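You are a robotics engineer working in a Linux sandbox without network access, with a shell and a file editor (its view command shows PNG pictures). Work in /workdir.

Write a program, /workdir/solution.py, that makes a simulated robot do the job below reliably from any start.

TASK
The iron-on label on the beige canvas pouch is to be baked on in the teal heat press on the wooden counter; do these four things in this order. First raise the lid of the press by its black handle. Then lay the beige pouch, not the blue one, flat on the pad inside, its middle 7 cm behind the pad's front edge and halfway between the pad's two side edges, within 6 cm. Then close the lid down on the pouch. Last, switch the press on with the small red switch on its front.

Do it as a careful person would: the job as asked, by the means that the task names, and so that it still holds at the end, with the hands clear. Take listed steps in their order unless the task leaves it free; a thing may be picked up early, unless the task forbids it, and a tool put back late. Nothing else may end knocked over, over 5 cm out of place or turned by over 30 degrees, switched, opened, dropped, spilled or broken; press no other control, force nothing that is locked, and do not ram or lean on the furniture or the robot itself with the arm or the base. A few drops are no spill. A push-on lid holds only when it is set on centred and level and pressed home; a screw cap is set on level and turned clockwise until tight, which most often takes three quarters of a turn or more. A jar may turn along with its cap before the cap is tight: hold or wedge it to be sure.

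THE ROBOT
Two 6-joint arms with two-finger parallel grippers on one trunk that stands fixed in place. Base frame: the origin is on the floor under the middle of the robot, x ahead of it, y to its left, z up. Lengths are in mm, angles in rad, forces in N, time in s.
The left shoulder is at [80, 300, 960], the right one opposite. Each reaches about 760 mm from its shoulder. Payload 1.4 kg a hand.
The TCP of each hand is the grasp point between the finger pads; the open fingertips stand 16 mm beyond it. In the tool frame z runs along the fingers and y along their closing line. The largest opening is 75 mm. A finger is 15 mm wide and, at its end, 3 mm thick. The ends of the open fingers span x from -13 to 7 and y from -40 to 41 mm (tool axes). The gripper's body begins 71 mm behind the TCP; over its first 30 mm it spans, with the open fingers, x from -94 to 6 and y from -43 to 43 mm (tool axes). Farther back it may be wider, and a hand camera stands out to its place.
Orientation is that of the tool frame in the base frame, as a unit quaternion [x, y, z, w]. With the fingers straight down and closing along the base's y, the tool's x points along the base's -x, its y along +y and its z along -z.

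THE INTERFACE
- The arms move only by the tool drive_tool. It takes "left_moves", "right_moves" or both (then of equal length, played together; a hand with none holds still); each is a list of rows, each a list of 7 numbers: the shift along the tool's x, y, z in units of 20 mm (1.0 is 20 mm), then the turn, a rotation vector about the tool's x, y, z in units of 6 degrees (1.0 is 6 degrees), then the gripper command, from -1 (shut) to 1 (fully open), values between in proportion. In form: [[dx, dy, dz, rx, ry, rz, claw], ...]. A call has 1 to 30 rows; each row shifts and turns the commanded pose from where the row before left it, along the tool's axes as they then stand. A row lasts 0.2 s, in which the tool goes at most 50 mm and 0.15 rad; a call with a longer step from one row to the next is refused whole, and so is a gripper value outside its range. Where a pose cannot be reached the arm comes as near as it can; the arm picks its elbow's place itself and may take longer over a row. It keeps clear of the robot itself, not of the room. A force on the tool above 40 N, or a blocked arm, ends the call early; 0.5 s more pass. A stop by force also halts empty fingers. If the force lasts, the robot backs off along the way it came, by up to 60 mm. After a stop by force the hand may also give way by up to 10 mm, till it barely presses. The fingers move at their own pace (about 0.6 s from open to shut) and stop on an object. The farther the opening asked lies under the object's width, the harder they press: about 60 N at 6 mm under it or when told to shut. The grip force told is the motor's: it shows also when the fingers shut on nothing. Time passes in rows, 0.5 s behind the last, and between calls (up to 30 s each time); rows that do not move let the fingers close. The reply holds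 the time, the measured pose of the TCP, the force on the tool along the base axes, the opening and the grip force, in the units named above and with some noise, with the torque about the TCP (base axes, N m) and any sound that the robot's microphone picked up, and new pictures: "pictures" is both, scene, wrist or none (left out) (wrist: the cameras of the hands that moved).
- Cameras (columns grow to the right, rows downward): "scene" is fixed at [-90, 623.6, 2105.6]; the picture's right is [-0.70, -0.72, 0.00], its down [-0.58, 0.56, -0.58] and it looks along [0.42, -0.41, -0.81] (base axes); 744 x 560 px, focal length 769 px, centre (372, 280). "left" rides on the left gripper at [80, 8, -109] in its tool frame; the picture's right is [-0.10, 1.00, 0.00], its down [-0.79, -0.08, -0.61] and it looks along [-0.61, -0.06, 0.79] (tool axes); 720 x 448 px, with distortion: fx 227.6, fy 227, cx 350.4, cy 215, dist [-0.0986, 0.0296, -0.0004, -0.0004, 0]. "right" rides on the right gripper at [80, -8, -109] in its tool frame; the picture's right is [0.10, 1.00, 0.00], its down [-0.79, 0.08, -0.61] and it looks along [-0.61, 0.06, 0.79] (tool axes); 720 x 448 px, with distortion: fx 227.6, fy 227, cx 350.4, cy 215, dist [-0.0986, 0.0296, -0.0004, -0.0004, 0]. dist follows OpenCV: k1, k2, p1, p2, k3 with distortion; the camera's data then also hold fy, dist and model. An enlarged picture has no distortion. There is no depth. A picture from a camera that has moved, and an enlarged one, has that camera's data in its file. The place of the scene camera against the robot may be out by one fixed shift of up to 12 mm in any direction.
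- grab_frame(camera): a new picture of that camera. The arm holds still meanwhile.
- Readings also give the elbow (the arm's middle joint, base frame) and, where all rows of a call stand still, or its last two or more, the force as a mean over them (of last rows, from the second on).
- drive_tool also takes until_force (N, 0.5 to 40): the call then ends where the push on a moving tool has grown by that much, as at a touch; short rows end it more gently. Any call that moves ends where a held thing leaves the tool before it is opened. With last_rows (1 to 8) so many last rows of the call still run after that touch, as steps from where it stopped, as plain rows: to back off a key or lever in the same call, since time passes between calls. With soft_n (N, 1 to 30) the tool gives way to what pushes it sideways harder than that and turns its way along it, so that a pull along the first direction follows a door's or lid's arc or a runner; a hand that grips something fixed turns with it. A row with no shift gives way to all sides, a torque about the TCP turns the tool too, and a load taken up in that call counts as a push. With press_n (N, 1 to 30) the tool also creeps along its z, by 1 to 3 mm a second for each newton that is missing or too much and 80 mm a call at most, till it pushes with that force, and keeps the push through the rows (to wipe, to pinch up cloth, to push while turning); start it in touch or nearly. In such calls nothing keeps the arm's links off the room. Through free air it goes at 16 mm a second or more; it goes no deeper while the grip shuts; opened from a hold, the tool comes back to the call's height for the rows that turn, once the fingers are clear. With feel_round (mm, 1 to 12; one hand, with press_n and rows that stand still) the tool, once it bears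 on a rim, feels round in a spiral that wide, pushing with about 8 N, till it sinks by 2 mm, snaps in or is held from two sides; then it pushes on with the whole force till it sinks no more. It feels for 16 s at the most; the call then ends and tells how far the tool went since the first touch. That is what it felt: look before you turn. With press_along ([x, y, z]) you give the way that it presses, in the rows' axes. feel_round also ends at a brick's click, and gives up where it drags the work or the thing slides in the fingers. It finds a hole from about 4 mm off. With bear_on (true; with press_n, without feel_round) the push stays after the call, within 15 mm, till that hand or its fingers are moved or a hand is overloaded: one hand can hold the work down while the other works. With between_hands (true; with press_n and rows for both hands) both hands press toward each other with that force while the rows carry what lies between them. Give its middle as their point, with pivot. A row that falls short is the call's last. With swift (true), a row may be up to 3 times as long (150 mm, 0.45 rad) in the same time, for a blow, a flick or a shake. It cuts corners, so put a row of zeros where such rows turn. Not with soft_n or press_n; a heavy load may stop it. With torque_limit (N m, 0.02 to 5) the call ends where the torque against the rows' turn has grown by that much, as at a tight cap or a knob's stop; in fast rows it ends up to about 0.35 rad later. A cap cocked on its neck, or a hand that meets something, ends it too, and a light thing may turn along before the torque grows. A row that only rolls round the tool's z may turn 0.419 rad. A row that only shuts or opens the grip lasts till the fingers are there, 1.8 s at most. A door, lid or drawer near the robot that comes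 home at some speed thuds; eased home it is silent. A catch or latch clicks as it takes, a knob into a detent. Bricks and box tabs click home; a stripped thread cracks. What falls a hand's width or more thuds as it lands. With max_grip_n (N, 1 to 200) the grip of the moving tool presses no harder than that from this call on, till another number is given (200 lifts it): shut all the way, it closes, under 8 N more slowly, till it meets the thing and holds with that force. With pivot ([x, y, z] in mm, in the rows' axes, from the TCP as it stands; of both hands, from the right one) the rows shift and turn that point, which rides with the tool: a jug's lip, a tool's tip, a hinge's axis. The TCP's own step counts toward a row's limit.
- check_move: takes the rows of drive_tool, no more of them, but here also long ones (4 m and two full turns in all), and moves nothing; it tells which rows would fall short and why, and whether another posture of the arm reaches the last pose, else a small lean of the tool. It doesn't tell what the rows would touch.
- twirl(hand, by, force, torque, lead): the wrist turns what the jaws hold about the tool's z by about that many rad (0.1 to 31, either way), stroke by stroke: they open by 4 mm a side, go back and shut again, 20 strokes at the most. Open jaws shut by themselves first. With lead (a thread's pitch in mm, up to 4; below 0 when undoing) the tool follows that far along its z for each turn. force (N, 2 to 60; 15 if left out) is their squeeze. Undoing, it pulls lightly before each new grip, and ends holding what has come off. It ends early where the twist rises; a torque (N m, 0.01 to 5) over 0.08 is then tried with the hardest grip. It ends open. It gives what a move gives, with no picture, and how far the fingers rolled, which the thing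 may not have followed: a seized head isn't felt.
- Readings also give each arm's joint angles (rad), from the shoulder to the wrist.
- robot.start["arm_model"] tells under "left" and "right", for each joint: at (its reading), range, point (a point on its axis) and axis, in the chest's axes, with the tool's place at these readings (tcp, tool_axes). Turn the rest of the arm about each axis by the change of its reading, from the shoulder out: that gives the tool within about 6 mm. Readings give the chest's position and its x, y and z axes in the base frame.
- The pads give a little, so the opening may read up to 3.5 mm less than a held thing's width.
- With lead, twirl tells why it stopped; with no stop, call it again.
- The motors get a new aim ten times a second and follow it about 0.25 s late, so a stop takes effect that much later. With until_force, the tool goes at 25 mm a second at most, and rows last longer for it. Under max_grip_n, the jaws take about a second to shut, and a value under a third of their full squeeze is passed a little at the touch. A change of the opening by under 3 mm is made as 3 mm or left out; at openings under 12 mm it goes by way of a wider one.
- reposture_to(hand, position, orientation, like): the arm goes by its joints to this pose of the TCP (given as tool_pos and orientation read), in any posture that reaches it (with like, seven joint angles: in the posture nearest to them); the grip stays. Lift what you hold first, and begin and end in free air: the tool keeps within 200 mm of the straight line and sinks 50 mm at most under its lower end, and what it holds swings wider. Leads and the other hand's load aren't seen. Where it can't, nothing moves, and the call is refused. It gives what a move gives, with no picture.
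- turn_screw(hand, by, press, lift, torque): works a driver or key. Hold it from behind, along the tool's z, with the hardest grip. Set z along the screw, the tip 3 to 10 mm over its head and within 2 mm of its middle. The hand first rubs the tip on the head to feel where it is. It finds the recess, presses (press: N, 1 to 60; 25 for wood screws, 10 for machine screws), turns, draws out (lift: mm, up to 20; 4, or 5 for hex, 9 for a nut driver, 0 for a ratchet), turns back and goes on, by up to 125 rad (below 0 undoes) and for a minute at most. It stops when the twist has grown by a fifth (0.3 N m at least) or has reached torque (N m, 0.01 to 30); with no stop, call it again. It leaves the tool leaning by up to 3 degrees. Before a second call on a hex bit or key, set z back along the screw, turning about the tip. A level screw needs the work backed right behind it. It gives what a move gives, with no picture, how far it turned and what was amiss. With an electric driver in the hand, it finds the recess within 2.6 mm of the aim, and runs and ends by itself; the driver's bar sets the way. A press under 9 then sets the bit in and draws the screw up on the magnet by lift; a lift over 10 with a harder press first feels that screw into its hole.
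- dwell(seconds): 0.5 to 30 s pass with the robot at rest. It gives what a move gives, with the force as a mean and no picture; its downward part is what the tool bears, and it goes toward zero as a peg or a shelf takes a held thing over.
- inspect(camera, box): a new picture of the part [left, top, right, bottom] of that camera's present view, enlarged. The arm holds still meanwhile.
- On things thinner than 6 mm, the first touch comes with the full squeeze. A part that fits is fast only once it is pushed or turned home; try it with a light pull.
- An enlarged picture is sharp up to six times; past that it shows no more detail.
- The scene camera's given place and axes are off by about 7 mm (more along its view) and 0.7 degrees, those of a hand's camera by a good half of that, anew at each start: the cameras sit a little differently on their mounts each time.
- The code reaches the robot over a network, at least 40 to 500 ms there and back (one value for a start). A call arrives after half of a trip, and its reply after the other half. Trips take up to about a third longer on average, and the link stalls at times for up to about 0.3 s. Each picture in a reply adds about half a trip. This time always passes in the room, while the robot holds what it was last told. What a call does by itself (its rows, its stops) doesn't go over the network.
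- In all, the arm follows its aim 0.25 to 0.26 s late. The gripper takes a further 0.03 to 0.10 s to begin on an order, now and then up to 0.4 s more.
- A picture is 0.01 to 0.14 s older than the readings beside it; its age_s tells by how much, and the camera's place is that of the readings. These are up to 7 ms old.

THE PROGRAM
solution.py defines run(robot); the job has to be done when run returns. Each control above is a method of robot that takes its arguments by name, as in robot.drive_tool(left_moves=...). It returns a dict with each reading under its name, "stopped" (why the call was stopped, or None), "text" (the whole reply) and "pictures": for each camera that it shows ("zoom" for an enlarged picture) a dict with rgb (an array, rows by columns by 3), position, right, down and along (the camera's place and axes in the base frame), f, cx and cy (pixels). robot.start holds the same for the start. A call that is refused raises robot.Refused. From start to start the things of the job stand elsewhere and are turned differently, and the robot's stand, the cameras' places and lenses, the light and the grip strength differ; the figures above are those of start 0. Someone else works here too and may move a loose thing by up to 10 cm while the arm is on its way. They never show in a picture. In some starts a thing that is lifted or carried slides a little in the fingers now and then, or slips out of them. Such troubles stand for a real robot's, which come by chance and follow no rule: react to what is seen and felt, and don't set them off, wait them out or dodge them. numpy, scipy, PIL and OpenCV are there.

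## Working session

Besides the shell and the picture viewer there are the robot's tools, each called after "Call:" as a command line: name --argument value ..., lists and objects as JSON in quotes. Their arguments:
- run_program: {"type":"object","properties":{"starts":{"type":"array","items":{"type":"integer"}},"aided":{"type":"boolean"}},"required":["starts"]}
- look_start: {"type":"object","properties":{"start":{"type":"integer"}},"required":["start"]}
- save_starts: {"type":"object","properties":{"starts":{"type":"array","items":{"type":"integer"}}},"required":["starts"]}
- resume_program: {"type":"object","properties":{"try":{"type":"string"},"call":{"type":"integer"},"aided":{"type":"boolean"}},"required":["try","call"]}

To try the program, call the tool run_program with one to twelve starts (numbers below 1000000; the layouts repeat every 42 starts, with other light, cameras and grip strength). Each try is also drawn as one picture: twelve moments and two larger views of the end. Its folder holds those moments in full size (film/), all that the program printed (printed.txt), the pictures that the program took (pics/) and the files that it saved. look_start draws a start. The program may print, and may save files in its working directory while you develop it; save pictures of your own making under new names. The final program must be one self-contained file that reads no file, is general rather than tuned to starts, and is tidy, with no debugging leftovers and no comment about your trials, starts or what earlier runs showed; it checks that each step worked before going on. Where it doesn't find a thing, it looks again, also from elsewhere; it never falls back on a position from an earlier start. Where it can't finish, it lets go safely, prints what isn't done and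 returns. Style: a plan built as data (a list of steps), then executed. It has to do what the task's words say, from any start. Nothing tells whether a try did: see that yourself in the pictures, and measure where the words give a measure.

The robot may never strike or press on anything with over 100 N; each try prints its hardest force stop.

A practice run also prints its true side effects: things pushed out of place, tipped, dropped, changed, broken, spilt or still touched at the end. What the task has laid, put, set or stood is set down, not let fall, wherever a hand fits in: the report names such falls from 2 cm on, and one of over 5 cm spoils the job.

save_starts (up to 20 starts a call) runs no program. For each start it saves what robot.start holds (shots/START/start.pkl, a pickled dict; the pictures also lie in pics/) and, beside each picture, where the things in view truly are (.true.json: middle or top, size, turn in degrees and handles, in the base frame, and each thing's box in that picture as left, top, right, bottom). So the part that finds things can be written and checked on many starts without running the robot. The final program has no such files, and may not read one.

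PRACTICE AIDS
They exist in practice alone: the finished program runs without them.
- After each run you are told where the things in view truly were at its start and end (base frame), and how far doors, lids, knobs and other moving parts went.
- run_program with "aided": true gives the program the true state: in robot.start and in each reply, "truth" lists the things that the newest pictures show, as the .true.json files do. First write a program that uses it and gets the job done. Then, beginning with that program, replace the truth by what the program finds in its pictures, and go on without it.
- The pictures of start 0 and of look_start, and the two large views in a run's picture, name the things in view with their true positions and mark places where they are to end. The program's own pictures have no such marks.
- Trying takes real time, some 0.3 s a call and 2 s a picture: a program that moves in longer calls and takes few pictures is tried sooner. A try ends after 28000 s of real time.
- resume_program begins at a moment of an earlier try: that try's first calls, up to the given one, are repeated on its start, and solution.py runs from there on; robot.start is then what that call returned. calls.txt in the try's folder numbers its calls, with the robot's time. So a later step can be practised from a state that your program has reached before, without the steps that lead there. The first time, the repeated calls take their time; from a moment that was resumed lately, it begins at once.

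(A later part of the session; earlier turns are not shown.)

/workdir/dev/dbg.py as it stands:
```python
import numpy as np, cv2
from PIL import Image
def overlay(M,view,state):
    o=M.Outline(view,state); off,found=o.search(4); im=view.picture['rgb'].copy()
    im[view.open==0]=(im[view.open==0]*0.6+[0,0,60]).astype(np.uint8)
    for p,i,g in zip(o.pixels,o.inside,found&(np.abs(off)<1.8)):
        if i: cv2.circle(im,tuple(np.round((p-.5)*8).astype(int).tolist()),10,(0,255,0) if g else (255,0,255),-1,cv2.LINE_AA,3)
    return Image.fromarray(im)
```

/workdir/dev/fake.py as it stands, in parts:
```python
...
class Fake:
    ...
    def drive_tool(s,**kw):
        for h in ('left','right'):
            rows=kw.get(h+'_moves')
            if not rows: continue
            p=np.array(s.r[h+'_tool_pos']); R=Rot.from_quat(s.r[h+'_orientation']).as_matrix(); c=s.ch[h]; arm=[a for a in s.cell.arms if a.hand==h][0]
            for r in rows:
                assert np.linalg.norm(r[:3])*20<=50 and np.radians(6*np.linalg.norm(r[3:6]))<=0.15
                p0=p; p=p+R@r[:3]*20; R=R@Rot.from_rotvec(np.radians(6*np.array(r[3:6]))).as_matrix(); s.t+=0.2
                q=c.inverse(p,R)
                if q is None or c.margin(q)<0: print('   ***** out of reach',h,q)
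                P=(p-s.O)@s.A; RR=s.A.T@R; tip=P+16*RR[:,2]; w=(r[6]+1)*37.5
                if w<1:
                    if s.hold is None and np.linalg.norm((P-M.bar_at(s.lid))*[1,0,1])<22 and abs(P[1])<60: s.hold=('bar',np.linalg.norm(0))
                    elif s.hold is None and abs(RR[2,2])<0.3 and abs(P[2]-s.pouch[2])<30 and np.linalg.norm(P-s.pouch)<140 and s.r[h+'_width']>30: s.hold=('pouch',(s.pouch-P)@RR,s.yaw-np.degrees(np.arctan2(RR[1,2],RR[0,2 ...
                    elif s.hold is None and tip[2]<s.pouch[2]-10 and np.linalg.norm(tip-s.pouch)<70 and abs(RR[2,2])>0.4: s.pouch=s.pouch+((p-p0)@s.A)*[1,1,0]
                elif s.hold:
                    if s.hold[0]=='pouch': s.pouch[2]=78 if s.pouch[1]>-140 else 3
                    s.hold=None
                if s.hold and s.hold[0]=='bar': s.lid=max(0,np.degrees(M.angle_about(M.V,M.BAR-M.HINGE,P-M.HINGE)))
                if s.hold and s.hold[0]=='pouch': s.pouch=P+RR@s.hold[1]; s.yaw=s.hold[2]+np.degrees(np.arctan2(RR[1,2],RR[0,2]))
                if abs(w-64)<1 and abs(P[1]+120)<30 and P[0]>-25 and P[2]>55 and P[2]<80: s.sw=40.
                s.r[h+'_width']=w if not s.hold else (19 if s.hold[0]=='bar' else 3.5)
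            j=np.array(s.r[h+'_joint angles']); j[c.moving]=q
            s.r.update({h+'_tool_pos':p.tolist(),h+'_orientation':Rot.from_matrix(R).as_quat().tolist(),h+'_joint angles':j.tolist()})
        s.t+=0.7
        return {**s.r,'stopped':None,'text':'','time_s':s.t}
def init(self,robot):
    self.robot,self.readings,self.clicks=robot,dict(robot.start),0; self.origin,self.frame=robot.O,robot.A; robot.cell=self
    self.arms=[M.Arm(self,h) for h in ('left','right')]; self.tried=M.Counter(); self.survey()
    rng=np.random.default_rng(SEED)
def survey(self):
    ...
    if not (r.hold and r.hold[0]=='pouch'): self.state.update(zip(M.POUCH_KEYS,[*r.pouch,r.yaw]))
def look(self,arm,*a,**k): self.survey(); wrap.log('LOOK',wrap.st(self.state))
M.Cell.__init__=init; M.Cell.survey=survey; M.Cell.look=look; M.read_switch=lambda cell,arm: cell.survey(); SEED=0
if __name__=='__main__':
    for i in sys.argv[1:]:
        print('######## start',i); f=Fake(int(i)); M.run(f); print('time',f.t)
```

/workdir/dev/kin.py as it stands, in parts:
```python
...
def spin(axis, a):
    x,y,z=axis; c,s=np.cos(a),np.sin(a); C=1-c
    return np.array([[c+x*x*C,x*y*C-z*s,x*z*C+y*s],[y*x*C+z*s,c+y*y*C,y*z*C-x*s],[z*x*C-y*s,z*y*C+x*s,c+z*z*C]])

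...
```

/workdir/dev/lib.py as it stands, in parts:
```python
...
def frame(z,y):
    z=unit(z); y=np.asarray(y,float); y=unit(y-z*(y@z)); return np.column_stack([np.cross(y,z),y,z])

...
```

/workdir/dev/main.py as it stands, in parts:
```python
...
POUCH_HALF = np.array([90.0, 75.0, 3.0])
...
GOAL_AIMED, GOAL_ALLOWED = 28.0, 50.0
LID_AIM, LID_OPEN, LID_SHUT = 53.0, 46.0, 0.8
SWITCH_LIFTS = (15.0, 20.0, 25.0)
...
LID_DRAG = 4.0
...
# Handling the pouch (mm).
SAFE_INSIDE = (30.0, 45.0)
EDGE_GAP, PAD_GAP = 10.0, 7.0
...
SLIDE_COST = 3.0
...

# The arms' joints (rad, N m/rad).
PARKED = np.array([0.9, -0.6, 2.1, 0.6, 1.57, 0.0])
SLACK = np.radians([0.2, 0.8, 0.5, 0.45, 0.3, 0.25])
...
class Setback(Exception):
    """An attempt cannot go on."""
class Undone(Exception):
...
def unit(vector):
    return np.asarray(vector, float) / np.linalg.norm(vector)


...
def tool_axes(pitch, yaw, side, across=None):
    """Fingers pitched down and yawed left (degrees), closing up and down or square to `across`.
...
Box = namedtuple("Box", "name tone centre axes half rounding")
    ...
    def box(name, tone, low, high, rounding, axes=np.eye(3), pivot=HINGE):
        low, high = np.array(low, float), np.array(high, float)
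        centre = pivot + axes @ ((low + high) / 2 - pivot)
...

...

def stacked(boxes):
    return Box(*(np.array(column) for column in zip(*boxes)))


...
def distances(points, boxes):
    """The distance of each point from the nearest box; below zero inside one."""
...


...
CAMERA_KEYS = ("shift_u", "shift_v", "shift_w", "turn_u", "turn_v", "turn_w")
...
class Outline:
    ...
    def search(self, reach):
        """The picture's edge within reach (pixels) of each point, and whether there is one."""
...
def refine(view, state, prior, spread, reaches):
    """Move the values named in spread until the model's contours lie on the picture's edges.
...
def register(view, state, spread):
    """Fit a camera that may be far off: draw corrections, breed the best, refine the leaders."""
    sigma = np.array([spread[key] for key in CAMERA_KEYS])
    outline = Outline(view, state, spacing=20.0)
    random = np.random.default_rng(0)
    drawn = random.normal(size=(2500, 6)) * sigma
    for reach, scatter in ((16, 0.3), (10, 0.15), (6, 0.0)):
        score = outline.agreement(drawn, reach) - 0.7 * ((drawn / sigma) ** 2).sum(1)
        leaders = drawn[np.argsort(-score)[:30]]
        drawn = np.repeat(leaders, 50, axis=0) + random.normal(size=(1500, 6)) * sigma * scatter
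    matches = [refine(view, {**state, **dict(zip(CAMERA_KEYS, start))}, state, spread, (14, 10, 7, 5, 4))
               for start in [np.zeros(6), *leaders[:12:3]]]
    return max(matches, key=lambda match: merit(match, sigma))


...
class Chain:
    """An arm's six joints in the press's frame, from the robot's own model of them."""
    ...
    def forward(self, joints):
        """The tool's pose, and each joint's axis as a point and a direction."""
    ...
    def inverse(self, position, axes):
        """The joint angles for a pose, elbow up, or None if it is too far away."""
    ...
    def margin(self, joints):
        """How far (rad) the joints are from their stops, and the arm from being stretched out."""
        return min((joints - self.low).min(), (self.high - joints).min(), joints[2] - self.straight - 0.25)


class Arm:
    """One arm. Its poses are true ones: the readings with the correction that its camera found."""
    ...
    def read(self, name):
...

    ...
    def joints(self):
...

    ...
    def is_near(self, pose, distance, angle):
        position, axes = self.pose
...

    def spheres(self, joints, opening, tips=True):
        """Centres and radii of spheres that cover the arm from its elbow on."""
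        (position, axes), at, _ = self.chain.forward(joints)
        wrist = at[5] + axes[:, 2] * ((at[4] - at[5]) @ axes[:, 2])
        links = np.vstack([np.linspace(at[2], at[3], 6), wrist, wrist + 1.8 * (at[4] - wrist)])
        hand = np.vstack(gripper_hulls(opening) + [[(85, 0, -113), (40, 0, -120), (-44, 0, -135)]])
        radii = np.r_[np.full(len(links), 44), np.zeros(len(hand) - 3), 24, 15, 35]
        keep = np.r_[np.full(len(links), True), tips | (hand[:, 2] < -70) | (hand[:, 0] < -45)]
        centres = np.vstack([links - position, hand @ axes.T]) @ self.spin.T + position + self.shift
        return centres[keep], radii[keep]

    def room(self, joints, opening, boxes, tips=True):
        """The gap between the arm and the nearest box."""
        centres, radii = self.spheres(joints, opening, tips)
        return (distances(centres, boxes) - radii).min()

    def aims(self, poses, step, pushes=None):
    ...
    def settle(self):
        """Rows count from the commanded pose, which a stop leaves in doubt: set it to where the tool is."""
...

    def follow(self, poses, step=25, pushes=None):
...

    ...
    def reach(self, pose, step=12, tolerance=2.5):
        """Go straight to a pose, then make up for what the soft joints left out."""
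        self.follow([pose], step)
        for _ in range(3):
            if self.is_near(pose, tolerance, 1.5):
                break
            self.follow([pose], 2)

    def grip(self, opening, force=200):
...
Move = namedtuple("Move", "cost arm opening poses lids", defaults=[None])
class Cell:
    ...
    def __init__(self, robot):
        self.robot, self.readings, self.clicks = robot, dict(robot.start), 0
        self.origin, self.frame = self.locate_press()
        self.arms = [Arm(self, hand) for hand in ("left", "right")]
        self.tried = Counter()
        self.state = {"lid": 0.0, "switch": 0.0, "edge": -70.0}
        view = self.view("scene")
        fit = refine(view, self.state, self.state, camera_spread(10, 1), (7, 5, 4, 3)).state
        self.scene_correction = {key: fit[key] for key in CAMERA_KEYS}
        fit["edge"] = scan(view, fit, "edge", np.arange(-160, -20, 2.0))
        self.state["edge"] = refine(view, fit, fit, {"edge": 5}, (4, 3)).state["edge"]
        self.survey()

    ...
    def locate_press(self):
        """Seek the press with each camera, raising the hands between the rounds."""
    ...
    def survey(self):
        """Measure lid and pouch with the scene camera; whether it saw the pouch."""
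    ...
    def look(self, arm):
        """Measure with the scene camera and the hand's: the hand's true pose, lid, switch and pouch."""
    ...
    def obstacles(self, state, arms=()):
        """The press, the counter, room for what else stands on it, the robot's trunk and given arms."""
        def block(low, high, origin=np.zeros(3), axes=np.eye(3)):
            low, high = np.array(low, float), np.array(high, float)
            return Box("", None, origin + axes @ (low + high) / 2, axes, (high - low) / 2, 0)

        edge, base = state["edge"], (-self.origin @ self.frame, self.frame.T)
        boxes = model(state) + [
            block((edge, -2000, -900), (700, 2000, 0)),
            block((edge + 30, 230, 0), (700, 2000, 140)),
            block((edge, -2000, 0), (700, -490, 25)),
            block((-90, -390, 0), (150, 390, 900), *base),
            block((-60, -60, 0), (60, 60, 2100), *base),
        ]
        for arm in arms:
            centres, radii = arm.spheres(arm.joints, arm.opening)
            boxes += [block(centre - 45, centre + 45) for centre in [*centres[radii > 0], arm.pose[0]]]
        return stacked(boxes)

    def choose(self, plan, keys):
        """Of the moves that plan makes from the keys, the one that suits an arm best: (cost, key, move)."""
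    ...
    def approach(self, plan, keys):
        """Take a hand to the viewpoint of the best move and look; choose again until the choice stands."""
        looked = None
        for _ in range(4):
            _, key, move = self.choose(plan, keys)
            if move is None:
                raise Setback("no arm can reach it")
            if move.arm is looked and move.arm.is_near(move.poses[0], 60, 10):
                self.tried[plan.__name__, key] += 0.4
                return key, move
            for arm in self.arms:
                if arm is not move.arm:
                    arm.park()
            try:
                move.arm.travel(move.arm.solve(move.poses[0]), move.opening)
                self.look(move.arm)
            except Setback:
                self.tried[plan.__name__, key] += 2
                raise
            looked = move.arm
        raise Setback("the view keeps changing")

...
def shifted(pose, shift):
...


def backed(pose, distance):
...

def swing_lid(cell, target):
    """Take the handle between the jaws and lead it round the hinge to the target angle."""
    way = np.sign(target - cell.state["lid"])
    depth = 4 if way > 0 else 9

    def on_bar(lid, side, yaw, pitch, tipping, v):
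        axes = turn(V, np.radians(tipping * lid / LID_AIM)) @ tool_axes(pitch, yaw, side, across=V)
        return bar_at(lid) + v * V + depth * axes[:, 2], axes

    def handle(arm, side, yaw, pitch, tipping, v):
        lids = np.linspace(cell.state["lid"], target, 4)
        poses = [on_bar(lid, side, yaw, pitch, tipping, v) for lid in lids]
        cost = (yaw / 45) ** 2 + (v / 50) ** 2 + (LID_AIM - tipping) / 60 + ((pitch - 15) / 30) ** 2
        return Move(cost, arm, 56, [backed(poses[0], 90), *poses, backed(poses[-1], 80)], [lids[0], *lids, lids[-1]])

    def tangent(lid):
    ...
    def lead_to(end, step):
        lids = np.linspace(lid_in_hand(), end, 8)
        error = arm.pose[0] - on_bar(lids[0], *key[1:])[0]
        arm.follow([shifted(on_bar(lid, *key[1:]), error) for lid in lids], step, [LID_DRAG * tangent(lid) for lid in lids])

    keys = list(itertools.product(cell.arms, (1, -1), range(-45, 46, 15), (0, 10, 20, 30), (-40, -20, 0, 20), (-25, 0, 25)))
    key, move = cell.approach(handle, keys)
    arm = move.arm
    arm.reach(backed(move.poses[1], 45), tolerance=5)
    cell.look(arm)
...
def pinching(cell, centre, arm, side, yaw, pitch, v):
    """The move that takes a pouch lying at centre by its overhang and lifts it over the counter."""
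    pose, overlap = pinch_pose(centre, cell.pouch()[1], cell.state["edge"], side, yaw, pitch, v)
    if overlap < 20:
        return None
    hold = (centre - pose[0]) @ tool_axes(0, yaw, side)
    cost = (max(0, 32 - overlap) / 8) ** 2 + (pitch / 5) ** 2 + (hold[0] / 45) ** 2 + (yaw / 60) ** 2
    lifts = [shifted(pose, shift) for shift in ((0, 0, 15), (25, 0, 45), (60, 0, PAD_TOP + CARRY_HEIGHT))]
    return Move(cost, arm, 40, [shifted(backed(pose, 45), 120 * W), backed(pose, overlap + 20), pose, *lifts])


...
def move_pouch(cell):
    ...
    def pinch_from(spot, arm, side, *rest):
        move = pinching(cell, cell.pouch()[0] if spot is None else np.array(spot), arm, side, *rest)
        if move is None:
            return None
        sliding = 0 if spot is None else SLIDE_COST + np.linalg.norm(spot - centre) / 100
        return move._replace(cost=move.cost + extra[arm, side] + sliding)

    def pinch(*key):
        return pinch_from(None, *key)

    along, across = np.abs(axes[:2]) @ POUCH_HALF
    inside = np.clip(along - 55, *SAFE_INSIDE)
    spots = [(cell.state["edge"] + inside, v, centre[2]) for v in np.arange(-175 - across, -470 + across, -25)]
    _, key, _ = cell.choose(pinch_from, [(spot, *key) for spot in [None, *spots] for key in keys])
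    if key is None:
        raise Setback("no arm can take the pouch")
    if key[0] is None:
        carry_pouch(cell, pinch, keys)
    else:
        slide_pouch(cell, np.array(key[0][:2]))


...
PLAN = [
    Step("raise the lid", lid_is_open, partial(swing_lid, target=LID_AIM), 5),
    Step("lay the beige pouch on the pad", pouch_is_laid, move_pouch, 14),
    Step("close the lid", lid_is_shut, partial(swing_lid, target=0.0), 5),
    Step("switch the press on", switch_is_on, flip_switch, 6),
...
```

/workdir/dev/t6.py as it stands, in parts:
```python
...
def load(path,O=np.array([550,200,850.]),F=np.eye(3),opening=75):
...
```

```bash
cd /workdir/dev; cp wrap.py ../solution.py; cat > t15.py <<'E'
import pickle,re,numpy as np, main as M
np.set_printoptions(precision=2,suppress=True,linewidth=200)
start=pickle.load(open('/workdir/shots/33/start.pkl','rb'))
for hand,y,yaw,side,pitch,z,t in pickle.load(open('body.pkl','rb')):
    m=re.search(r'fall short: row (\d+).*?\(row \d+: (.*?);',t)
    s=1 if hand=='right' else -1
    ch=M.Chain(start,hand,np.zeros(3),np.eye(3))
    if m:
        k=int(m.group(1))-2; p=np.array([470.-8*k,s*y,z]); ax=M.tool_axes(pitch,s*yaw,s*side); j=ch.inverse(p,ax)
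        at=ch.forward(j)[1] if j is not None else None
        print(hand,y,yaw,side,pitch,z,'x',p[0],m.group(2)[:34],j if j is None else 'margin %.2f'%ch.margin(j),'' if j is None else (np.round(at[3]),np.round(at[4])))
    else: print(hand,y,yaw,side,pitch,z,t[:80])
E
python t15.py
```

```text
right -150 -15 1 0 855 x 470.0 joint 4 at its end (1 is at the sh margin -0.41 (array([ 235., -189.,  855.]), array([ 298., -149.,  895.]))
right -150 -15 -1 0 855 x 470.0 joint 4 at its end (1 is at the sh margin -0.13 (array([ 266., -114.,  855.]), array([321., -65., 895.]))
right -150 0 1 0 855 x 470.0 joint 4 at its end (1 is at the sh margin -0.48 (array([ 236., -223.,  855.]), array([ 304., -194.,  895.]))
right -150 0 -1 0 855 x 470.0 joint 4 at its end (1 is at the sh margin -0.28 (array([ 246., -152.,  855.]), array([ 304., -106.,  895.]))
right -150 20 1 0 855 x 470.0 joint 4 at its end (1 is at the sh margin -0.44 (array([ 256., -262.,  855.]), array([ 329., -248.,  895.]))
right -150 20 -1 0 855 x 470.0 joint 4 at its end (1 is at the sh margin -0.44 (array([ 234., -202.,  855.]), array([ 299., -166.,  895.]))
right -50 -15 1 0 855 x 470.0 joint 4 at its end (1 is at the sh margin -0.15 (array([ 247., -103.,  855.]), array([298., -49., 895.]))
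right -50 -15 -1 0 855 x 390.0 the arm would meet the robot's bod margin -0.02 (array([206., -30., 855.]), array([241.,  35., 895.]))
right -50 0 1 0 855 x 470.0 joint 4 at its end (1 is at the sh margin -0.25 (array([ 247., -142.,  855.]), array([304., -94., 895.]))
right -50 0 -1 0 855 x 454.0 joint 4 at its end (1 is at the sh margin -0.06 (array([242., -65., 855.]), array([288.,  -6., 895.]))
right -50 20 1 0 855 x 470.0 joint 4 at its end (1 is at the sh margin -0.29 (array([ 264., -184.,  855.]), array([ 329., -148.,  895.]))
right -50 20 -1 0 855 x 470.0 joint 4 at its end (1 is at the sh margin -0.19 (array([ 246., -117.,  855.]), array([299., -66., 895.]))
right 20 -15 1 0 855 x 414.0 the arm would meet the robot's bod margin -0.07 (array([205., -44., 855.]), array([242.,  21., 895.]))
right 20 -15 -1 0 855 x 382.0 the arm would meet the robot's bod margin 0.11 (array([204.,  37., 855.]), array([233., 105., 895.]))
right 20 0 1 0 855 x 470.0 joint 4 at its end (1 is at the sh margin -0.07 (array([255., -79., 855.]), array([304., -24., 895.]))
right 20 0 -1 0 855 x 406.0 the arm would meet the robot's bod margin 0.06 (array([207.,  -2., 855.]), array([240.,  64., 895.]))
right 20 20 1 0 855 x 470.0 joint 4 at its end (1 is at the sh margin -0.14 (array([ 272., -125.,  855.]), array([329., -78., 895.]))
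right 20 20 -1 0 855 x 454.0 joint 4 at its end (1 is at the sh margin -0.04 (array([239., -55., 855.]), array([283.,   4., 895.]))
right -100 0 1 8 855 x 470.0 joint 4 at its end (1 is at the sh margin -0.08 (array([ 244., -183.,  890.]), array([ 311., -140.,  917.]))
right -100 0 1 8 890 x 422.0 joint 4 at its end (1 is at the sh margin -0.06 (array([ 200., -189.,  926.]), array([ 263., -140.,  952.]))
right -100 0 1 22 855 x 310.0 joint 6 at its end (1 is at the sh margin -0.06 (array([ 125., -194.,  963.]), array([ 168., -123.,  949.]))
right -100 0 1 22 890 x 310.0 joint 6 at its end (1 is at the sh margin -0.06 (array([ 125., -194.,  998.]), array([ 168., -123.,  984.]))
right -100 0 -1 8 855 x 390.0 the arm would meet the robot's bod margin 0.04 (array([ 185., -115.,  896.]), array([231., -48., 916.]))
right -100 0 -1 8 890 every row is in reach
right -100 0 -1 22 855 every row is in reach
right -100 0 -1 22 890 every row is in reach
right 0 0 1 8 855 x 390.0 the arm would meet the robot's bod margin 0.09 (array([ 186., -104.,  897.]), array([231., -36., 917.]))
right 0 0 1 8 890 x 278.0 joint 6 at its end (1 is at the sh margin -0.10 (array([ 101., -104.,  955.]), array([118., -22., 946.]))
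right 0 0 1 22 855 x 382.0 joint 6 at its end (1 is at the sh margin -0.03 (array([195., -94., 961.]), array([241., -24., 949.]))
right 0 0 1 22 890 x 382.0 joint 6 at its end (1 is at the sh margin -0.03 (array([195., -94., 996.]), array([241., -24., 984.]))
right 0 0 -1 8 855 x 350.0 the arm would meet the robot's bod margin 0.34 (array([162., -20., 906.]), array([190.,  58., 915.]))
right 0 0 -1 8 890 every row is in reach
right 0 0 -1 22 855 every row is in reach
right 0 0 -1 22 890 every row is in reach
left -150 -15 1 0 855 x 470.0 joint 4 at its end (1 is at the sh margin -0.41 (array([235., 189., 855.]), array([298., 149., 895.]))
left -150 20 -1 0 855 x 470.0 joint 4 at its end (1 is at the sh margin -0.44 (array([234., 202., 855.]), array([299., 166., 895.]))
left -50 20 1 0 855 x 470.0 joint 4 at its end (1 is at the sh margin -0.29 (array([264., 185., 855.]), array([329., 148., 895.]))
left 20 0 -1 0 855 x 406.0 the arm would meet the robot's bod margin 0.06 (array([207.,   2., 855.]), array([240., -64., 895.]))
left -100 0 1 22 855 x 310.0 joint 6 at its end (1 is at the sh margin -0.06 (array([125., 194., 962.]), array([169., 123., 949.]))
left -100 0 -1 22 890 every row is in reach
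left 0 0 -1 8 855 x 350.0 the arm would meet the robot's bod margin 0.34 (array([162.,  20., 906.]), array([191., -58., 915.]))
```

```bash
cd /workdir/dev; cat > t16.py <<'E'
import glob,re,numpy as np
for d in sorted(glob.glob('/workdir/runs/02[05]_*')):
    seq=[]
    for l in open(d+'/log.txt'):
        m=re.match(r'\s+#(\d+) \w t=\d+ foll/reach p \[(.*?)\] err \[(.*?)\] \[(.*?)\].* m ([-\d.]+)',l)
        if m:
            p,e,a=(np.array(m.group(k).split(),float) for k in (2,3,4)); t=p-e
            if seq and np.linalg.norm(seq[-1][1]-t)<0.4: seq[-1][2].append((round(np.linalg.norm(e),1),round(np.linalg.norm(a),1)))
            else: seq.append([m.group(1),t,[(round(np.linalg.norm(e),1),round(np.linalg.norm(a),1))],m.group(5)])
    for n,t,es,mg in seq:
        if len(es)>=4 and (es[-1][0]>4.5 or es[-1][1]>2): print(d[-7:],n,np.round(t),[(float(a),float(b)) for a,b in es],mg)
E
python t16.py; python - <<'E'
import json,collections
c=collections.defaultdict(list)
for i in range(42):
    d={x['name']:x for cam in ('left','right','scene') for x in json.load(open(f'/workdir/shots/{i}/pics/000_{cam}.true.json'))['things']}
    c[tuple(d['heat press lid']['pivot'][:2])].append(i)
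for k,v in c.items(): print(k,v)
E
```

```text
start10 47 [-147. -281.   10.] [(3.6, 0.8), (3.6, 0.6), (5.7, 1.2), (4.9, 1.1)] 0.34
start14 60 [  23. -293.   31.] [(6.5, 0.5), (3.7, 0.6), (5.5, 0.8), (5.8, 0.9)] 0.83
start15 129 [ -38. -123.   43.] [(3.0, 0.8), (5.2, 0.7), (7.2, 0.8), (5.3, 0.8)] 0.78
start15 133 [  -6. -123.   43.] [(8.3, 0.8), (4.0, 1.0), (5.6, 0.6), (6.5, 0.8)] 0.82
start21 94 [ -39. -128.   52.] [(14.1, 1.2), (6.1, 0.8), (4.2, 0.2), (5.1, 0.4)] 0.95
start29 48 [ -99. -284.   14.] [(6.6, 1.3), (5.5, 1.5), (5.3, 1.7), (5.0, 1.6)] 0.36
start33 31 [  31. -298.   31.] [(8.7, 1.1), (6.3, 1.0), (7.6, 1.1), (9.0, 1.2)] 0.59
start33 47 [-145. -278.    3.] [(14.6, 3.3), (5.3, 1.8), (4.9, 1.7), (6.9, 1.6)] 0.04
start33 51 [ -99. -290.    3.] [(6.7, 5.8), (8.0, 0.6), (4.9, 1.1), (5.0, 0.7), (4.7, 0.5), (4.5, 0.4), (6.6, 0.8), (9.0, 1.6)] 0.08
start33 72 [-146. -292.    6.] [(17.1, 0.7), (19.1, 0.8), (17.1, 0.7), (17.7, 0.5)] 0.23
start33 76 [ -96. -292.    3.] [(21.6, 1.7), (20.1, 0.9), (17.8, 0.4), (20.9, 0.6)] 0.25
start33 80 [ -96. -292.   15.] [(4.7, 2.0), (10.9, 1.0), (17.8, 0.6), (17.3, 0.6)] 0.29
start33 86 [  9. -42. 116.] [(13.8, 1.6), (9.7, 1.2), (10.1, 1.1), (4.9, 1.5), (8.9, 1.6), (12.1, 0.8), (6.4, 1.8), (6.4, 1.7)] 0.54
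start33 96 [  9. -42.  78.] [(27.2, 1.7), (26.8, 2.1), (27.5, 2.3), (26.2, 2.0)] 0.49
(910.0, 200.0) [0, 2, 4, 5, 6, 9, 11, 12, 14, 16, 18, 19, 20, 21, 23, 28, 29, 34, 35, 38, 39, 40, 41]
(910.0, 250.0) [1, 13, 17, 27, 30, 31, 36]
(910.0, 300.0) [3, 32, 33]
(910.0, 150.0) [7, 10, 15, 25, 37]
(820.0, -467.0) [8, 22, 24, 26]
```

```bash
cd /workdir/dev; cp main.py main_v2.py; python - <<'E'
s=open('main.py').read()
def rep(a,b,n=1):
    global s
    assert s.count(a)==n,(s.count(a),a); s=s.replace(a,b)
# registration
rep('''        leaders = drawn[np.argsort(-score)[:30]]
        drawn = np.repeat(leaders, 50, axis=0) + random.normal(size=(1500, 6)) * sigma * scatter
    matches = [refine(view, {**state, **dict(zip(CAMERA_KEYS, start))}, state, spread, (14, 10, 7, 5, 4))
               for start in [np.zeros(6), *leaders[:12:3]]]
''','''        ranked = drawn[np.argsort(-score)]
        drawn = np.repeat(ranked[:30], 50, axis=0) + random.normal(size=(1500, 6)) * sigma * scatter
    leaders = []
    for candidate in ranked[:600]:
        if len(leaders) < 4 and all(np.linalg.norm((candidate - leader) / sigma) > 1.2 for leader in leaders):
            leaders.append(candidate)
    matches = [refine(view, {**state, **dict(zip(CAMERA_KEYS, start))}, state, spread, reaches)
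               for start in [np.zeros(6), *leaders] for reaches in ((14, 10, 7, 5, 4), (7, 5, 4, 4))]
''')
# margins
rep('''        """How far (rad) the joints are from their stops, and the arm from being stretched out."""
        return min((joints - self.low).min(), (self.high - joints).min(), joints[2] - self.straight - 0.25)
''','''        """How far (rad) the joints are from their stops, and elbow and wrist from lining up."""
        to_stops = np.minimum(joints - self.low, self.high - joints)
        return min(to_stops.min(), to_stops[4] - 0.1, joints[2] - self.straight - 0.25)
''')
# trunk
rep('''    def spheres(self, joints, opening, tips=True):
        """Centres and radii of spheres that cover the arm from its elbow on."""
''','''    def spheres(self, joints, opening, tips=True):
        """Spheres that cover the arm from its elbow on: their centres as read and in truth, and radii."""
''')
rep('''        centres = np.vstack([links - position, hand @ axes.T]) @ self.spin.T + position + self.shift
        return centres[keep], radii[keep]

    def room(self, joints, opening, boxes, tips=True):
        """The gap between the arm and the nearest box."""
        centres, radii = self.spheres(joints, opening, tips)
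        return (distances(centres, boxes) - radii).min()
''','''        offsets = np.vstack([links - position, hand @ axes.T])[keep]
        return position + offsets, position + self.shift + offsets @ self.spin.T, radii[keep]

    def room(self, joints, opening, boxes, tips=True):
        """The gap between the arm and the nearest box, or the robot's trunk."""
        as_read, centres, radii = self.spheres(joints, opening, tips)
        return (np.minimum(distances(centres, boxes), distances(as_read, self.cell.trunk)) - radii).min()
''')
rep('''        """The press, the counter, room for what else stands on it, the robot's trunk and given arms."""
        def block(low, high, origin=np.zeros(3), axes=np.eye(3)):
            low, high = np.array(low, float), np.array(high, float)
            return Box("", None, origin + axes @ (low + high) / 2, axes, (high - low) / 2, 0)

        edge, base = state["edge"], (-self.origin @ self.frame, self.frame.T)
''','''        """The press, the counter, room for what else stands on it, and the given arms."""
        edge = state["edge"]
''')
rep('''            block((-90, -390, 0), (150, 390, 900), *base),
            block((-60, -60, 0), (60, 60, 2100), *base),
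''','')
rep('''            centres, radii = arm.spheres(arm.joints, arm.opening)
''','''            _, centres, radii = arm.spheres(arm.joints, arm.opening)
''')
rep('''def stacked(boxes):
''','''def block(low, high, origin=np.zeros(3), axes=np.eye(3)):
    low, high = np.array(low, float), np.array(high, float)
    return Box("", None, origin + axes @ (low + high) / 2, axes, (high - low) / 2, 0)


def stacked(boxes):
''')
rep('''        self.origin, self.frame = self.locate_press()
''','''        self.origin, self.frame = self.locate_press()
        self.trunk = stacked([block(*corners, -self.origin @ self.frame, self.frame.T) for corners in TRUNK])
''')
rep('''# The arms' joints (rad, N m/rad).
''','''# The robot's table and its camera pole, in the base frame (mm).
TRUNK = [((-90, -390, 0), (165, 390, 865)), ((-60, -60, 0), (60, 60, 2100))]

# The arms' joints (rad, N m/rad).
''')
# reach
rep('''        self.follow([pose], step)
        for _ in range(3):
            if self.is_near(pose, tolerance, 1.5):
                break
            self.follow([pose], 2)
''','''        for size in (step, 2, 2, 2):
            self.settle()
            self.follow([pose], size)
            if self.is_near(pose, tolerance, 1.5):
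                return
        if not self.is_near(pose, tolerance + 9, 5):
            raise Setback(f"the {self.hand} hand does not get there")
''')
# approach
rep('''        """Take a hand to the viewpoint of the best move and look; choose again until the choice stands."""
        looked = None
        for _ in range(4):
            _, key, move = self.choose(plan, keys)
''','''        """Take a hand to the viewpoint of the best move and look; choose again until the choice stands.

        Until that hand has looked, a move that seems a little too far may yet be within reach.
        """
        def nearer(*key):
            move = plan(*key)
            return move and move._replace(poses=[shifted(pose, 35 * unit(move.arm.chain.points[1] - pose[0]))
                                                 for pose in move.poses])

        looked = None
        for _ in range(4):
            _, key, move = self.choose(plan, keys)
            if move is None and looked is None:
                _, key, move = self.choose(nearer, keys)
''')
# lid
rep('''    def handle(arm, side, yaw, pitch, tipping, v):
        lids = np.linspace(cell.state["lid"], target, 4)
        poses = [on_bar(lid, side, yaw, pitch, tipping, v) for lid in lids]
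        cost = (yaw / 45) ** 2 + (v / 50) ** 2 + (LID_AIM - tipping) / 60 + ((pitch - 15) / 30) ** 2
        return Move(cost, arm, 56, [backed(poses[0], 90), *poses, backed(poses[-1], 80)], [lids[0], *lids, lids[-1]])
''','''    def handle(arm, target, side, yaw, pitch, tipping, v):
        lids = np.linspace(cell.state["lid"], target, 4)
        poses = [on_bar(lid, side, yaw, pitch, tipping, v) for lid in lids]
        cost = (((targets[0] - target) / 3) ** 2 + (yaw / 45) ** 2 + (v / 50) ** 2
                + (LID_AIMS[0] - tipping) / 60 + ((pitch - 15) / 30) ** 2)
        return Move(cost, arm, 56, [backed(poses[0], 90), *poses, backed(poses[-1], 80)], [lids[0], *lids, lids[-1]])
''')
rep('''def swing_lid(cell, target):
    """Take the handle between the jaws and lead it round the hinge to the target angle."""
    way = np.sign(target - cell.state["lid"])
''','''def swing_lid(cell, targets):
    """Take the handle between the jaws and lead it round the hinge to one of the angles, best the first."""
    way = np.sign(targets[0] - cell.state["lid"])
''')
rep('tipping * lid / LID_AIM)','tipping * lid / LID_AIMS[0])')
rep('''on_bar(lids[0], *key[1:])[0]
        arm.follow([shifted(on_bar(lid, *key[1:]), error) for lid in lids], step, [LID_DRAG * tangent(lid) for lid in lids])

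    keys = list(itertools.product(cell.arms, (1, -1), range(-45, 46, 15), (0, 10, 20, 30), (-40, -20, 0, 20), (-25, 0, 25)))
    key, move = cell.approach(handle, keys)
    arm = move.arm
''','''on_bar(lids[0], *grip)[0]
        arm.follow([shifted(on_bar(lid, *grip), error) for lid in lids], step,
                   [LID_DRAG * tangent(lid) for lid in lids])

    keys = list(itertools.product(cell.arms, targets, (1, -1), range(-45, 46, 15), (0, 10, 20, 30),
                                  (-40, -20, 0, 20), (-25, 0, 25)))
    key, move = cell.approach(handle, keys)
    arm, target, *grip = key
''')
rep('LID_AIM, LID_OPEN, LID_SHUT = 53.0, 46.0, 0.8','LID_AIMS, LID_OPEN, LID_SHUT = (53.0, 51.0, 48.5), 46.0, 0.8')
rep('partial(swing_lid, target=LID_AIM)','partial(swing_lid, targets=LID_AIMS)')
rep('partial(swing_lid, target=0.0)','partial(swing_lid, targets=(0.0,))')
# spots
rep('''        sliding = 0 if spot is None else SLIDE_COST + np.linalg.norm(spot - centre) / 100
''','''        sliding = 0 if spot is None else (SLIDE_COST + np.linalg.norm(spot - centre) / 100
                                          + (cell.state["edge"] + SAFE_INSIDE[0] - spot[0]) / 20)
''')
rep('''    along, across = np.abs(axes[:2]) @ POUCH_HALF
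    inside = np.clip(along - 55, *SAFE_INSIDE)
    spots = [(cell.state["edge"] + inside, v, centre[2]) for v in np.arange(-175 - across, -470 + across, -25)]
''','''    across = np.abs(axes[1]) @ POUCH_HALF
    spots = [(cell.state["edge"] + inside, v, centre[2])
             for inside in SAFE_INSIDE for v in np.arange(-175 - across, -470 + across, -25)]
''')
rep('SAFE_INSIDE = (30.0, 45.0)','SAFE_INSIDE = (44.0, 37.0, 30.0)  # How far the middle of an overhanging pouch stays behind the edge.')
open('main.py','w').write(s)
E
grep -h "CHOOSE pinch " ../runs/02[05]_*/log.txt | awk '{print $4,$5,$6,$7,$8}' | sort | uniq -c | sort -rn | head -30; for d in ../runs/02[05]_*; do echo $(basename $d) $(grep -m1 "CHOOSE pinch_from" $d/log.txt | cut -d' ' -f3-12) '=>' $(grep -B3 -m1 "CHOOSE pinch " $d/log.txt | grep -o 'pouch \[.*' | tail -1) $(grep "CHOOSE pinch " $d/log.txt | tail -1 | cut -d' ' -f3-12); done
```

```text
     13 (right -1 -15 4 15)
      9 (right -1 -15 4 30)
      9 (right -1 -15 4 0)
      2 (right -1 -30 4 30)
      2 (right -1 -15 4 45)
      2 (right -1 -15 4 -15)
      2 (right -1 -15 0 45)
      2 (left 1 -45 0 30)
      2 (left -1 -30 4 15)
      2 (left -1 -15 4 15)
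      1 (right -1 0 4 45)
      1 (right -1 0 4 30)
      1 (right -1 0 4 15)
      1 (right -1 0 4 0)
      1 (right -1 -15 8 30)
      1 (right -1 -15 8 15)
      1 (right -1 -15 8 0)
020_start10 9.85 ((-25.0 -299.6 3.0) right -1 -15 8 15) base => 5.27 (right -1 -15 8 0) base 5.06 margin 0.30
020_start11 8.92 ((-30.5 -305.9 3.0) right -1 -15 4 30) base => 4.57 (left -1 -15 4 15) base 4.30 margin 0.32
020_start12 8.58 ((-37.9 -299.7 3.0) right -1 -15 4 15) base => 4.18 (right -1 -15 4 30) base 3.90 margin 0.26
020_start13 10.34 ((-24.9 -308.8 3.0) right -1 -15 4 -15) base => 5.20 (right -1 -15 4 15) base 3.72 margin 0.21
020_start14 9.05 ((-25.0 -289.1 3.0) right -1 -15 4 15) base => 3.56 (right -1 -15 4 15) base 3.33 margin 0.27
020_start15 9.75 ((-25.1 -347.3 3.0) left -1 -30 4 30) base => 4.45 (right -1 -30 4 30) base 3.11 margin 0.16
020_start16 8.68 ((-24.8 -315.7 3.0) right -1 -15 4 15) base => 3.74 (right -1 -15 4 30) base 3.19 margin 0.29
020_start17 9.78 ((-27.1 -360.0 3.0) right -1 -15 4 15) base => 4.42 (right -1 0 4 15) base 4.14 margin 0.26
020_start18 8.98 ((-35.8 -276.4 3.0) right -1 -15 4 15) base => 4.00 (right -1 -15 4 30) base 3.45 margin 0.22
020_start19 8.50 ((-29.0 -331.5 3.0) right -1 -15 4 30) base => 4.06 (right -1 -15 4 45) base 3.61 margin 0.23
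020_start20 8.49 ((-25.1 -297.2 3.0) right -1 -15 4 15) base => 4.09 (right -1 -15 4 0) base 3.61 margin 0.23
020_start6 9.86 ((-29.9 -280.9 3.0) right -1 -15 4 -15) base => 5.33 (right -1 -15 4 -15) base 4.77 margin 0.22
025_start21 8.94 ((-24.9 -308.9 3.0) right -1 -15 4 15) base => 4.36 (right -1 -15 4 0) base 3.43 margin 0.18
025_start23 9.40 ((-25.1 -288.0 3.0) right -1 -15 4 15) base => 3.98 (right -1 -15 4 15) base 3.66 margin 0.26
025_start24 9.23 ((-24.8 -270.1 3.0) left -1 -30 4 30) base => 4.22 (left -1 -30 4 15) base 3.58 margin 0.41
025_start25 =>
025_start26 9.16 ((-24.8 -281.1 3.0) left 1 -45 0 30) base => 3.81 (left 1 -45 0 30) base 3.53 margin 0.39
025_start27 10.16 ((-25.1 -288.9 3.0) right -1 -15 4 15) base => 6.08 (right -1 -15 8 30) base 5.86 margin 0.28
025_start28 9.60 ((-25.1 -307.5 3.0) right -1 -15 4 15) base => 4.04 (right -1 -15 4 15) base 3.54 margin 0.31
025_start29 9.66 ((-38.7 -299.2 3.0) right -1 -15 4 15) base => 5.24 (right -1 -15 4 15) base 4.34 margin 0.35
025_start30 9.93 ((-24.9 -305.7 3.0) right -1 -15 4 15) base => 4.86 (right -1 -15 4 0) base 3.89 margin 0.24
025_start31 9.37 ((-28.6 -332.9 3.0) right -1 -15 4 15) base => 4.35 (right -1 -15 4 0) base 4.00 margin 0.25
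025_start32 10.94 ((-25.1 -342.2 3.0) right -1 -15 4 0) base => 6.15 (right -1 -15 4 0) base 5.83 margin 0.26
025_start33 10.41 ((-25.7 -334.0 3.0) right -1 -15 0 30) base => 6.17 (right -1 0 4 45) base 5.46 margin 0.23
```

```bash
cd /workdir/dev; python - <<'E'
s=open('main.py').read()
s=s.replace("    if overlap < 20:\n","    if not 20 < overlap < 66:\n"); open('main.py','w').write(s)
s=open('fake.py').read()
s=s.replace("P=(p-s.O)@s.A; RR=s.A.T@R;","P=(p-s.O)@s.A+arm.shift; RR=arm.spin@s.A.T@R;")
s=s.replace("if q is None or c.margin(q)<0: print","if q is None or c.margin(q)<-0.1: print")
s=s.replace("def init(self,robot):","Fake.reposture_to=lambda s,**k:{**s.r,'stopped':None,'text':'','time_s':s.t}\ndef init(self,robot):")
s=s.replace("    self.arms=[M.Arm(self,h)","    self.trunk=M.stacked([M.block(*c,-self.origin@self.frame,self.frame.T) for c in M.TRUNK])\n    self.arms=[M.Arm(self,h)")
s=s.replace("    rng=np.random.default_rng(SEED)","    rng=np.random.default_rng(SEED); self.err={h:rng.normal(size=6)*[14,9,9,3,3,2] for h in ('left','right')}")
s=s.replace("def look(self,arm,*a,**k): self.survey();","def look(self,arm,*a,**k):\n    e=self.err[arm.hand]; arm.shift=e[:3]; arm.spin=Rot.from_rotvec(np.radians(e[3:])).as_matrix(); self.survey();")
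s=s.replace("print('######## start',i); f=Fake(int(i));","SEED=int(i); print('######## start',i); f=Fake(int(i)%42);")
open('fake.py','w').write(s)
E
export OMP_NUM_THREADS=1; (timeout 560 python fake.py 3 45 87 32 74 116 33 75 117 159 25 67 109 > f1.txt 2>&1 &  timeout 560 python fake.py 7 49 10 52 15 37 8 22 24 26 1 13 17 > f2.txt 2>&1; wait); cat f1.txt f2.txt | grep '####\|!!!\|\*\*\*\|CHOOSE pinch \|Error\|CHOOSE handle' | uniq | awk '/####/{printf "\n%s:",$3; last=""; next} /CHOOSE/{k=$2 $4 $5 $6 $7 $8 $9 $10; if(k!=last) {printf " [%s", substr($2,1,1); for(i=3;i<=NF-2;i++) if($i!="base" && $i!="margin" && $(i-1)!="base") printf " %s",$i; printf "]"}; last=k; next} {printf " %s",$0}' | sed 's/!!! all steps are done/OK/' | cut -c1-420
```

```text
3: [h 2.92 (left 53.0 1 -15 10 -20 0) 0.25] [p 7.88 (right -1 0 8 0) 0.34] !!! lay the beige pouch on the pad: the right hand does not get there; looking again [h 2.61 (left 0.0 1 0 10 -20 0) 0.29] OK
45: [h 2.92 (left 53.0 1 -15 10 -20 0) 0.25] [h 1.81 (left 51.0 1 -15 10 -20 0) 0.35] [p 7.88 (right -1 0 8 0) 0.35] [h 2.55 (left 0.0 -1 15 10 -20 0) 0.34] OK
87: [h 2.92 (left 53.0 1 -15 10 -20 0) 0.25] [p 7.88 (right -1 0 8 0) 0.35] [h 2.60 (left 0.0 1 -15 10 -20 0) 0.31] OK
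32: [h 2.91 (left 53.0 -1 15 10 -20 0) 0.25] [p 7.86 (right -1 0 8 0) 0.36] [p 5.10 (right -1 0 4 15) 0.30] [h 2.58 (left 0.0 1 -15 10 -20 0) 0.32] OK
74: [h 2.91 (left 53.0 -1 15 10 -20 0) 0.25] [p 8.06 (left 1 0 8 0) 0.31] [h 2.78 (left 0.0 1 -15 10 -20 0) 0.27] OK
116: [h 2.91 (left 53.0 -1 15 10 -20 0) 0.25] [h 1.83 (left 51.0 -1 15 10 -20 0) 0.33] [p 8.08 (left 1 0 8 0) 0.36] [h 2.47 (left 0.0 1 0 10 -20 0) 0.36] OK
33: [h 2.92 (left 53.0 1 -15 10 -20 0) 0.25] [h 1.83 (left 51.0 1 -15 10 -20 0) 0.37] [p 6.10 (left 1 0 4 -15) 0.32] [h 2.55 (left 0.0 1 -15 10 -20 0) 0.34] OK
75: [h 2.92 (left 53.0 1 -15 10 -20 0) 0.25] [h 1.75 (left 53.0 1 -15 20 -40 0) 0.34] [p 7.57 (right -1 -15 4 15) 0.18] [h 2.94 (left 0.0 1 -15 20 -40 0) 0.35] OK
117: [h 2.92 (left 53.0 1 -15 10 -20 0) 0.25] [h 1.92 (left 51.0 1 -15 10 -20 0) 0.29] [p 7.02 (left 1 0 4 0) 0.29] [h 2.65 (left 0.0 1 -15 10 -20 0) 0.29] OK
159: [h 2.92 (left 53.0 1 -15 10 -20 0) 0.25] [p 7.90 (right -1 0 8 0) 0.38] [h 2.63 (left 0.0 -1 15 10 -20 0) 0.30] OK
25: [h 3.23 (left 53.0 -1 15 0 -20 25) 0.31] [h 1.74 (left 53.0 -1 15 0 -20 0) 0.29] [p 6.82 (left -1 -15 4 0) 0.34] [h 2.96 (left 0.0 -1 15 0 -20 0) 0.29] OK
67: [h 3.23 (left 53.0 -1 15 0 -20 25) 0.31] [h 2.23 (left 51.0 -1 15 10 -20 25) 0.29] [p 6.11 (right -1 -15 4 15) 0.18] [h 2.86 (left 0.0 -1 0 20 -40 0) 0.36] OK
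109: [h 3.23 (left 53.0 -1 15 0 -20 25) 0.31] [h 1.88 (left 51.0 -1 15 10 -20 0) 0.35] [p 6.51 (right -1 -15 8 0) 0.26] [h 2.49 (left 0.0 -1 0 10 -20 0) 0.33] OK
7: [h 3.22 (left 53.0 -1 15 0 -20 25) 0.31] [h 2.04 (left 51.0 -1 15 0 -20 0) 0.35] [p 5.76 (left -1 -15 4 15) 0.31] [h 2.79 (left 0.0 -1 0 0 -20 0) 0.34] OK
49: [h 3.22 (left 53.0 -1 15 0 -20 25) 0.31] [h 1.80 (left 53.0 -1 15 0 -20 0) 0.27] [p 4.93 (right -1 -15 4 15) 0.20] [h 2.94 (left 0.0 1 -15 0 -20 0) 0.29] OK
10: [h 3.22 (left 53.0 -1 15 0 -20 25) 0.31] [h 2.55 (left 51.0 -1 15 0 -20 25) 0.26] [p 5.53 (left -1 -15 4 15) 0.26] [h 3.04 (left 0.0 -1 0 0 -20 0) 0.26] OK
52: [h 3.22 (left 53.0 -1 15 0 -20 25) 0.31] [h 2.15 (left 51.0 -1 15 0 -20 0) 0.29] [p 6.17 (left -1 -15 4 15) 0.31] [h 2.80 (left 0.0 -1 0 0 -20 0) 0.32] OK
15: [h 3.23 (left 53.0 -1 15 0 -20 25) 0.31] [h 2.39 (left 51.0 -1 15 0 -20 0) 0.25] [p 7.25 (left -1 -15 4 -15) 0.28] [h 2.96 (left 0.0 -1 0 0 -20 0) 0.27] OK
37: [h 3.23 (left 53.0 -1 15 0 -20 25) 0.31] [h 1.78 (left 53.0 -1 15 0 -20 0) 0.27] [p 4.66 (right -1 -15 0 15) 0.19] [h 2.98 (left 0.0 1 -15 0 -20 0) 0.29] OK
8: [h 3.16 (right 53.0 -1 30 10 -20 -25) 0.36] [h 1.88 (right 53.0 -1 30 10 -20 0) 0.28] [p 4.96 (left 1 -45 0 45) 0.23] !!! lay the beige pouch on the pad: the left hand does not get there; looking again [h 3.39 (right 0.0 -1 30 10 -20 -25) 0.28] OK
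22: [h 3.16 (right 53.0 -1 30 10 -20 -25) 0.36] [h 1.71 (right 53.0 -1 30 10 -20 0) 0.34] [p 4.94 (left 1 -45 0 45) 0.25] [h 3.12 (right 0.0 -1 30 10 -20 0) 0.28] OK
24: [h 3.16 (right 53.0 -1 30 10 -20 -25) 0.36] [p 4.65 (left -1 -30 4 45) 0.35] [p 3.59 (left -1 -30 4 60) 0.35] [h 3.19 (right 0.0 -1 30 10 -20 -25) 0.34] OK
26: [h 3.15 (right 53.0 -1 30 10 -20 -25) 0.36] [h 1.85 (right 53.0 -1 30 10 -20 0) 0.28] [p 5.15 (left 1 -45 0 30) 0.22] [p 4.31 (left 1 -45 4 30) 0.24] [h 3.19 (right 0.0 -1 30 10 -20 -25) 0.31] OK
1: [h 2.92 (left 53.0 1 -15 20 -40 0) 0.42] [p 6.69 (right -1 0 8 0) 0.37] [h 2.55 (left 0.0 -1 0 10 -20 0) 0.31] OK
13: [h 2.92 (left 53.0 1 -15 20 -40 0) 0.43] [h 1.38 (left 53.0 1 -15 20 -20 0) 0.39] [p 6.89 (right -1 0 8 0) 0.34] [p 6.72 (right -1 0 8 30) 0.30] [h 2.51 (left 0.0 1 -15 20 -20 0) 0.37] OK
17: [h 2.92 (left 53.0 1 -15 20 -40 0) 0.42] [p 5.16 (right -1 0 4 0) 0.37] [h 2.94 (left 0.0 -1 15 20 -40 0) 0.40] OK
```

```bash
cd /workdir/dev; sed -i 's|(((targets\[0\] - target) / 3) \*\* 2|(((targets[0] - target) / 1.8) ** 2|' main.py; grep -n "targets\[0\] - target" main.py; grep -B7 'does not get there' f1.txt f2.txt | cut -c1-230 | sed 's/\[ */[/g; s/  */ /g'
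```

```text
1015:        cost = (((targets[0] - target) / 1.8) ** 2 + (yaw / 45) ** 2 + (v / 50) ** 2
f1.txt- #46 r t=97 foll/reach p [7.1 -42.6 124. ] err [-1.8 1.2 8. ] [0.7 -0.2 -0.2] w 3.5 F [-0. 0. -0.] lead [-0. -0.1 0.3 -0.2 -0. -0.2] m 0.15 
f1.txt- #47 r t=99 foll/reach p [10.3 -44.2 108.3] err [1.4 -0.5 -7.7] [-0.6 0.5 0.2] w 3.5 F [-0. 0. -0.] lead [-0. -0.1 0.2 -0.2 -0. -0.2] m 0.14 
f1.txt- #48 r t=100 foll/reach p [7.1 -42.6 124. ] err [-1.8 1.2 8. ] [0.7 -0.2 -0.2] w 3.5 F [-0. 0. -0.] lead [-0. -0.1 0.3 -0.2 -0. -0.2] m 0.15 
f1.txt- #49 r t=103 foll/reach p [9.3 -45.1 65.5] err [0.4 -1.4 -12.5] [-0.6 0.5 0.2] w 3.5 F [-0. 0. -0.] lead [-0. -0. 0.1 -0.1 -0. -0.2] m 0.19 
f1.txt- #50 r t=105 foll/reach p [7.9 -41.6 90.8] err [-1.1 2.1 12.8] [0.8 -0.2 -0.2] w 3.5 F [-0. 0. -0.] lead [-0. -0.1 0.2 -0.1 -0. -0.2] m 0.17 
f1.txt- #51 r t=107 foll/reach p [9.3 -45.1 65.5] err [0.4 -1.4 -12.5] [-0.6 0.5 0.2] w 3.5 F [-0. 0. -0.] lead [-0. -0. 0.1 -0.1 -0. -0.2] m 0.19 
f1.txt- #52 r t=109 foll/reach p [7.9 -41.6 90.8] err [-1.1 2.1 12.8] [0.8 -0.2 -0.2] w 3.5 F [-0. 0. -0.] lead [-0. -0.1 0.2 -0.1 -0. -0.2] m 0.17 
f1.txt:lay the beige pouch on the pad: the right hand does not get there; looking again
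f1.txt:!!! lay the beige pouch on the pad: the right hand does not get there; looking again
--
f2.txt- #742 l t=104 foll/reach p [4.8 13.4 124.1] err [-0.8 -3.6 8.1] [-0.2 -0.7 -0.5] w 3.5 F [-1. 0. -0.] lead [-0. 0. 0.1 -0. 0. -0.1] m 0.41 
f2.txt- #743 l t=105 foll/reach p [6.4 20.5 108.8] err [0.8 3.5 -7.2] [0.1 0.7 0.5] w 3.5 F [-1. 0. -0.] lead [-0. 0. 0.1 -0. 0. -0.1] m 0.39 
f2.txt- #744 l t=107 foll/reach p [4.8 13.4 124.1] err [-0.8 -3.6 8.1] [-0.2 -0.7 -0.5] w 3.5 F [-1. 0. -0.] lead [-0. 0. 0.1 -0. 0. -0.1] m 0.41 
f2.txt- #745 l t=109 foll/reach p [4.6 20.3 66.2] err [-1. 3.3 -11.8] [0.1 0.8 0.5] w 3.5 F [-1. 0. -0.] lead [-0. 0. 0.1 -0. -0. -0.1] m 0.43 
f2.txt- #746 l t=111 foll/reach p [6.5 13.4 90.8] err [1. -3.5 12.8] [-0.2 -0.8 -0.5] w 3.5 F [-1. 0. -0.] lead [-0. 0. 0.1 -0. -0. -0.1] m 0.42 
f2.txt- #747 l t=114 foll/reach p [4.6 20.3 66.2] err [-1. 3.3 -11.8] [0.1 0.8 0.5] w 3.5 F [-1. 0. -0.] lead [-0. 0. 0.1 -0. -0. -0.1] m 0.43 
f2.txt- #748 l t=116 foll/reach p [6.5 13.4 90.8] err [1. -3.5 12.8] [-0.2 -0.8 -0.5] w 3.5 F [-1. 0. -0.] lead [-0. 0. 0.1 -0. -0. -0.1] m 0.42 
f2.txt:lay the beige pouch on the pad: the left hand does not get there; looking again
f2.txt:!!! lay the beige pouch on the pad: the left hand does not get there; looking again
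```

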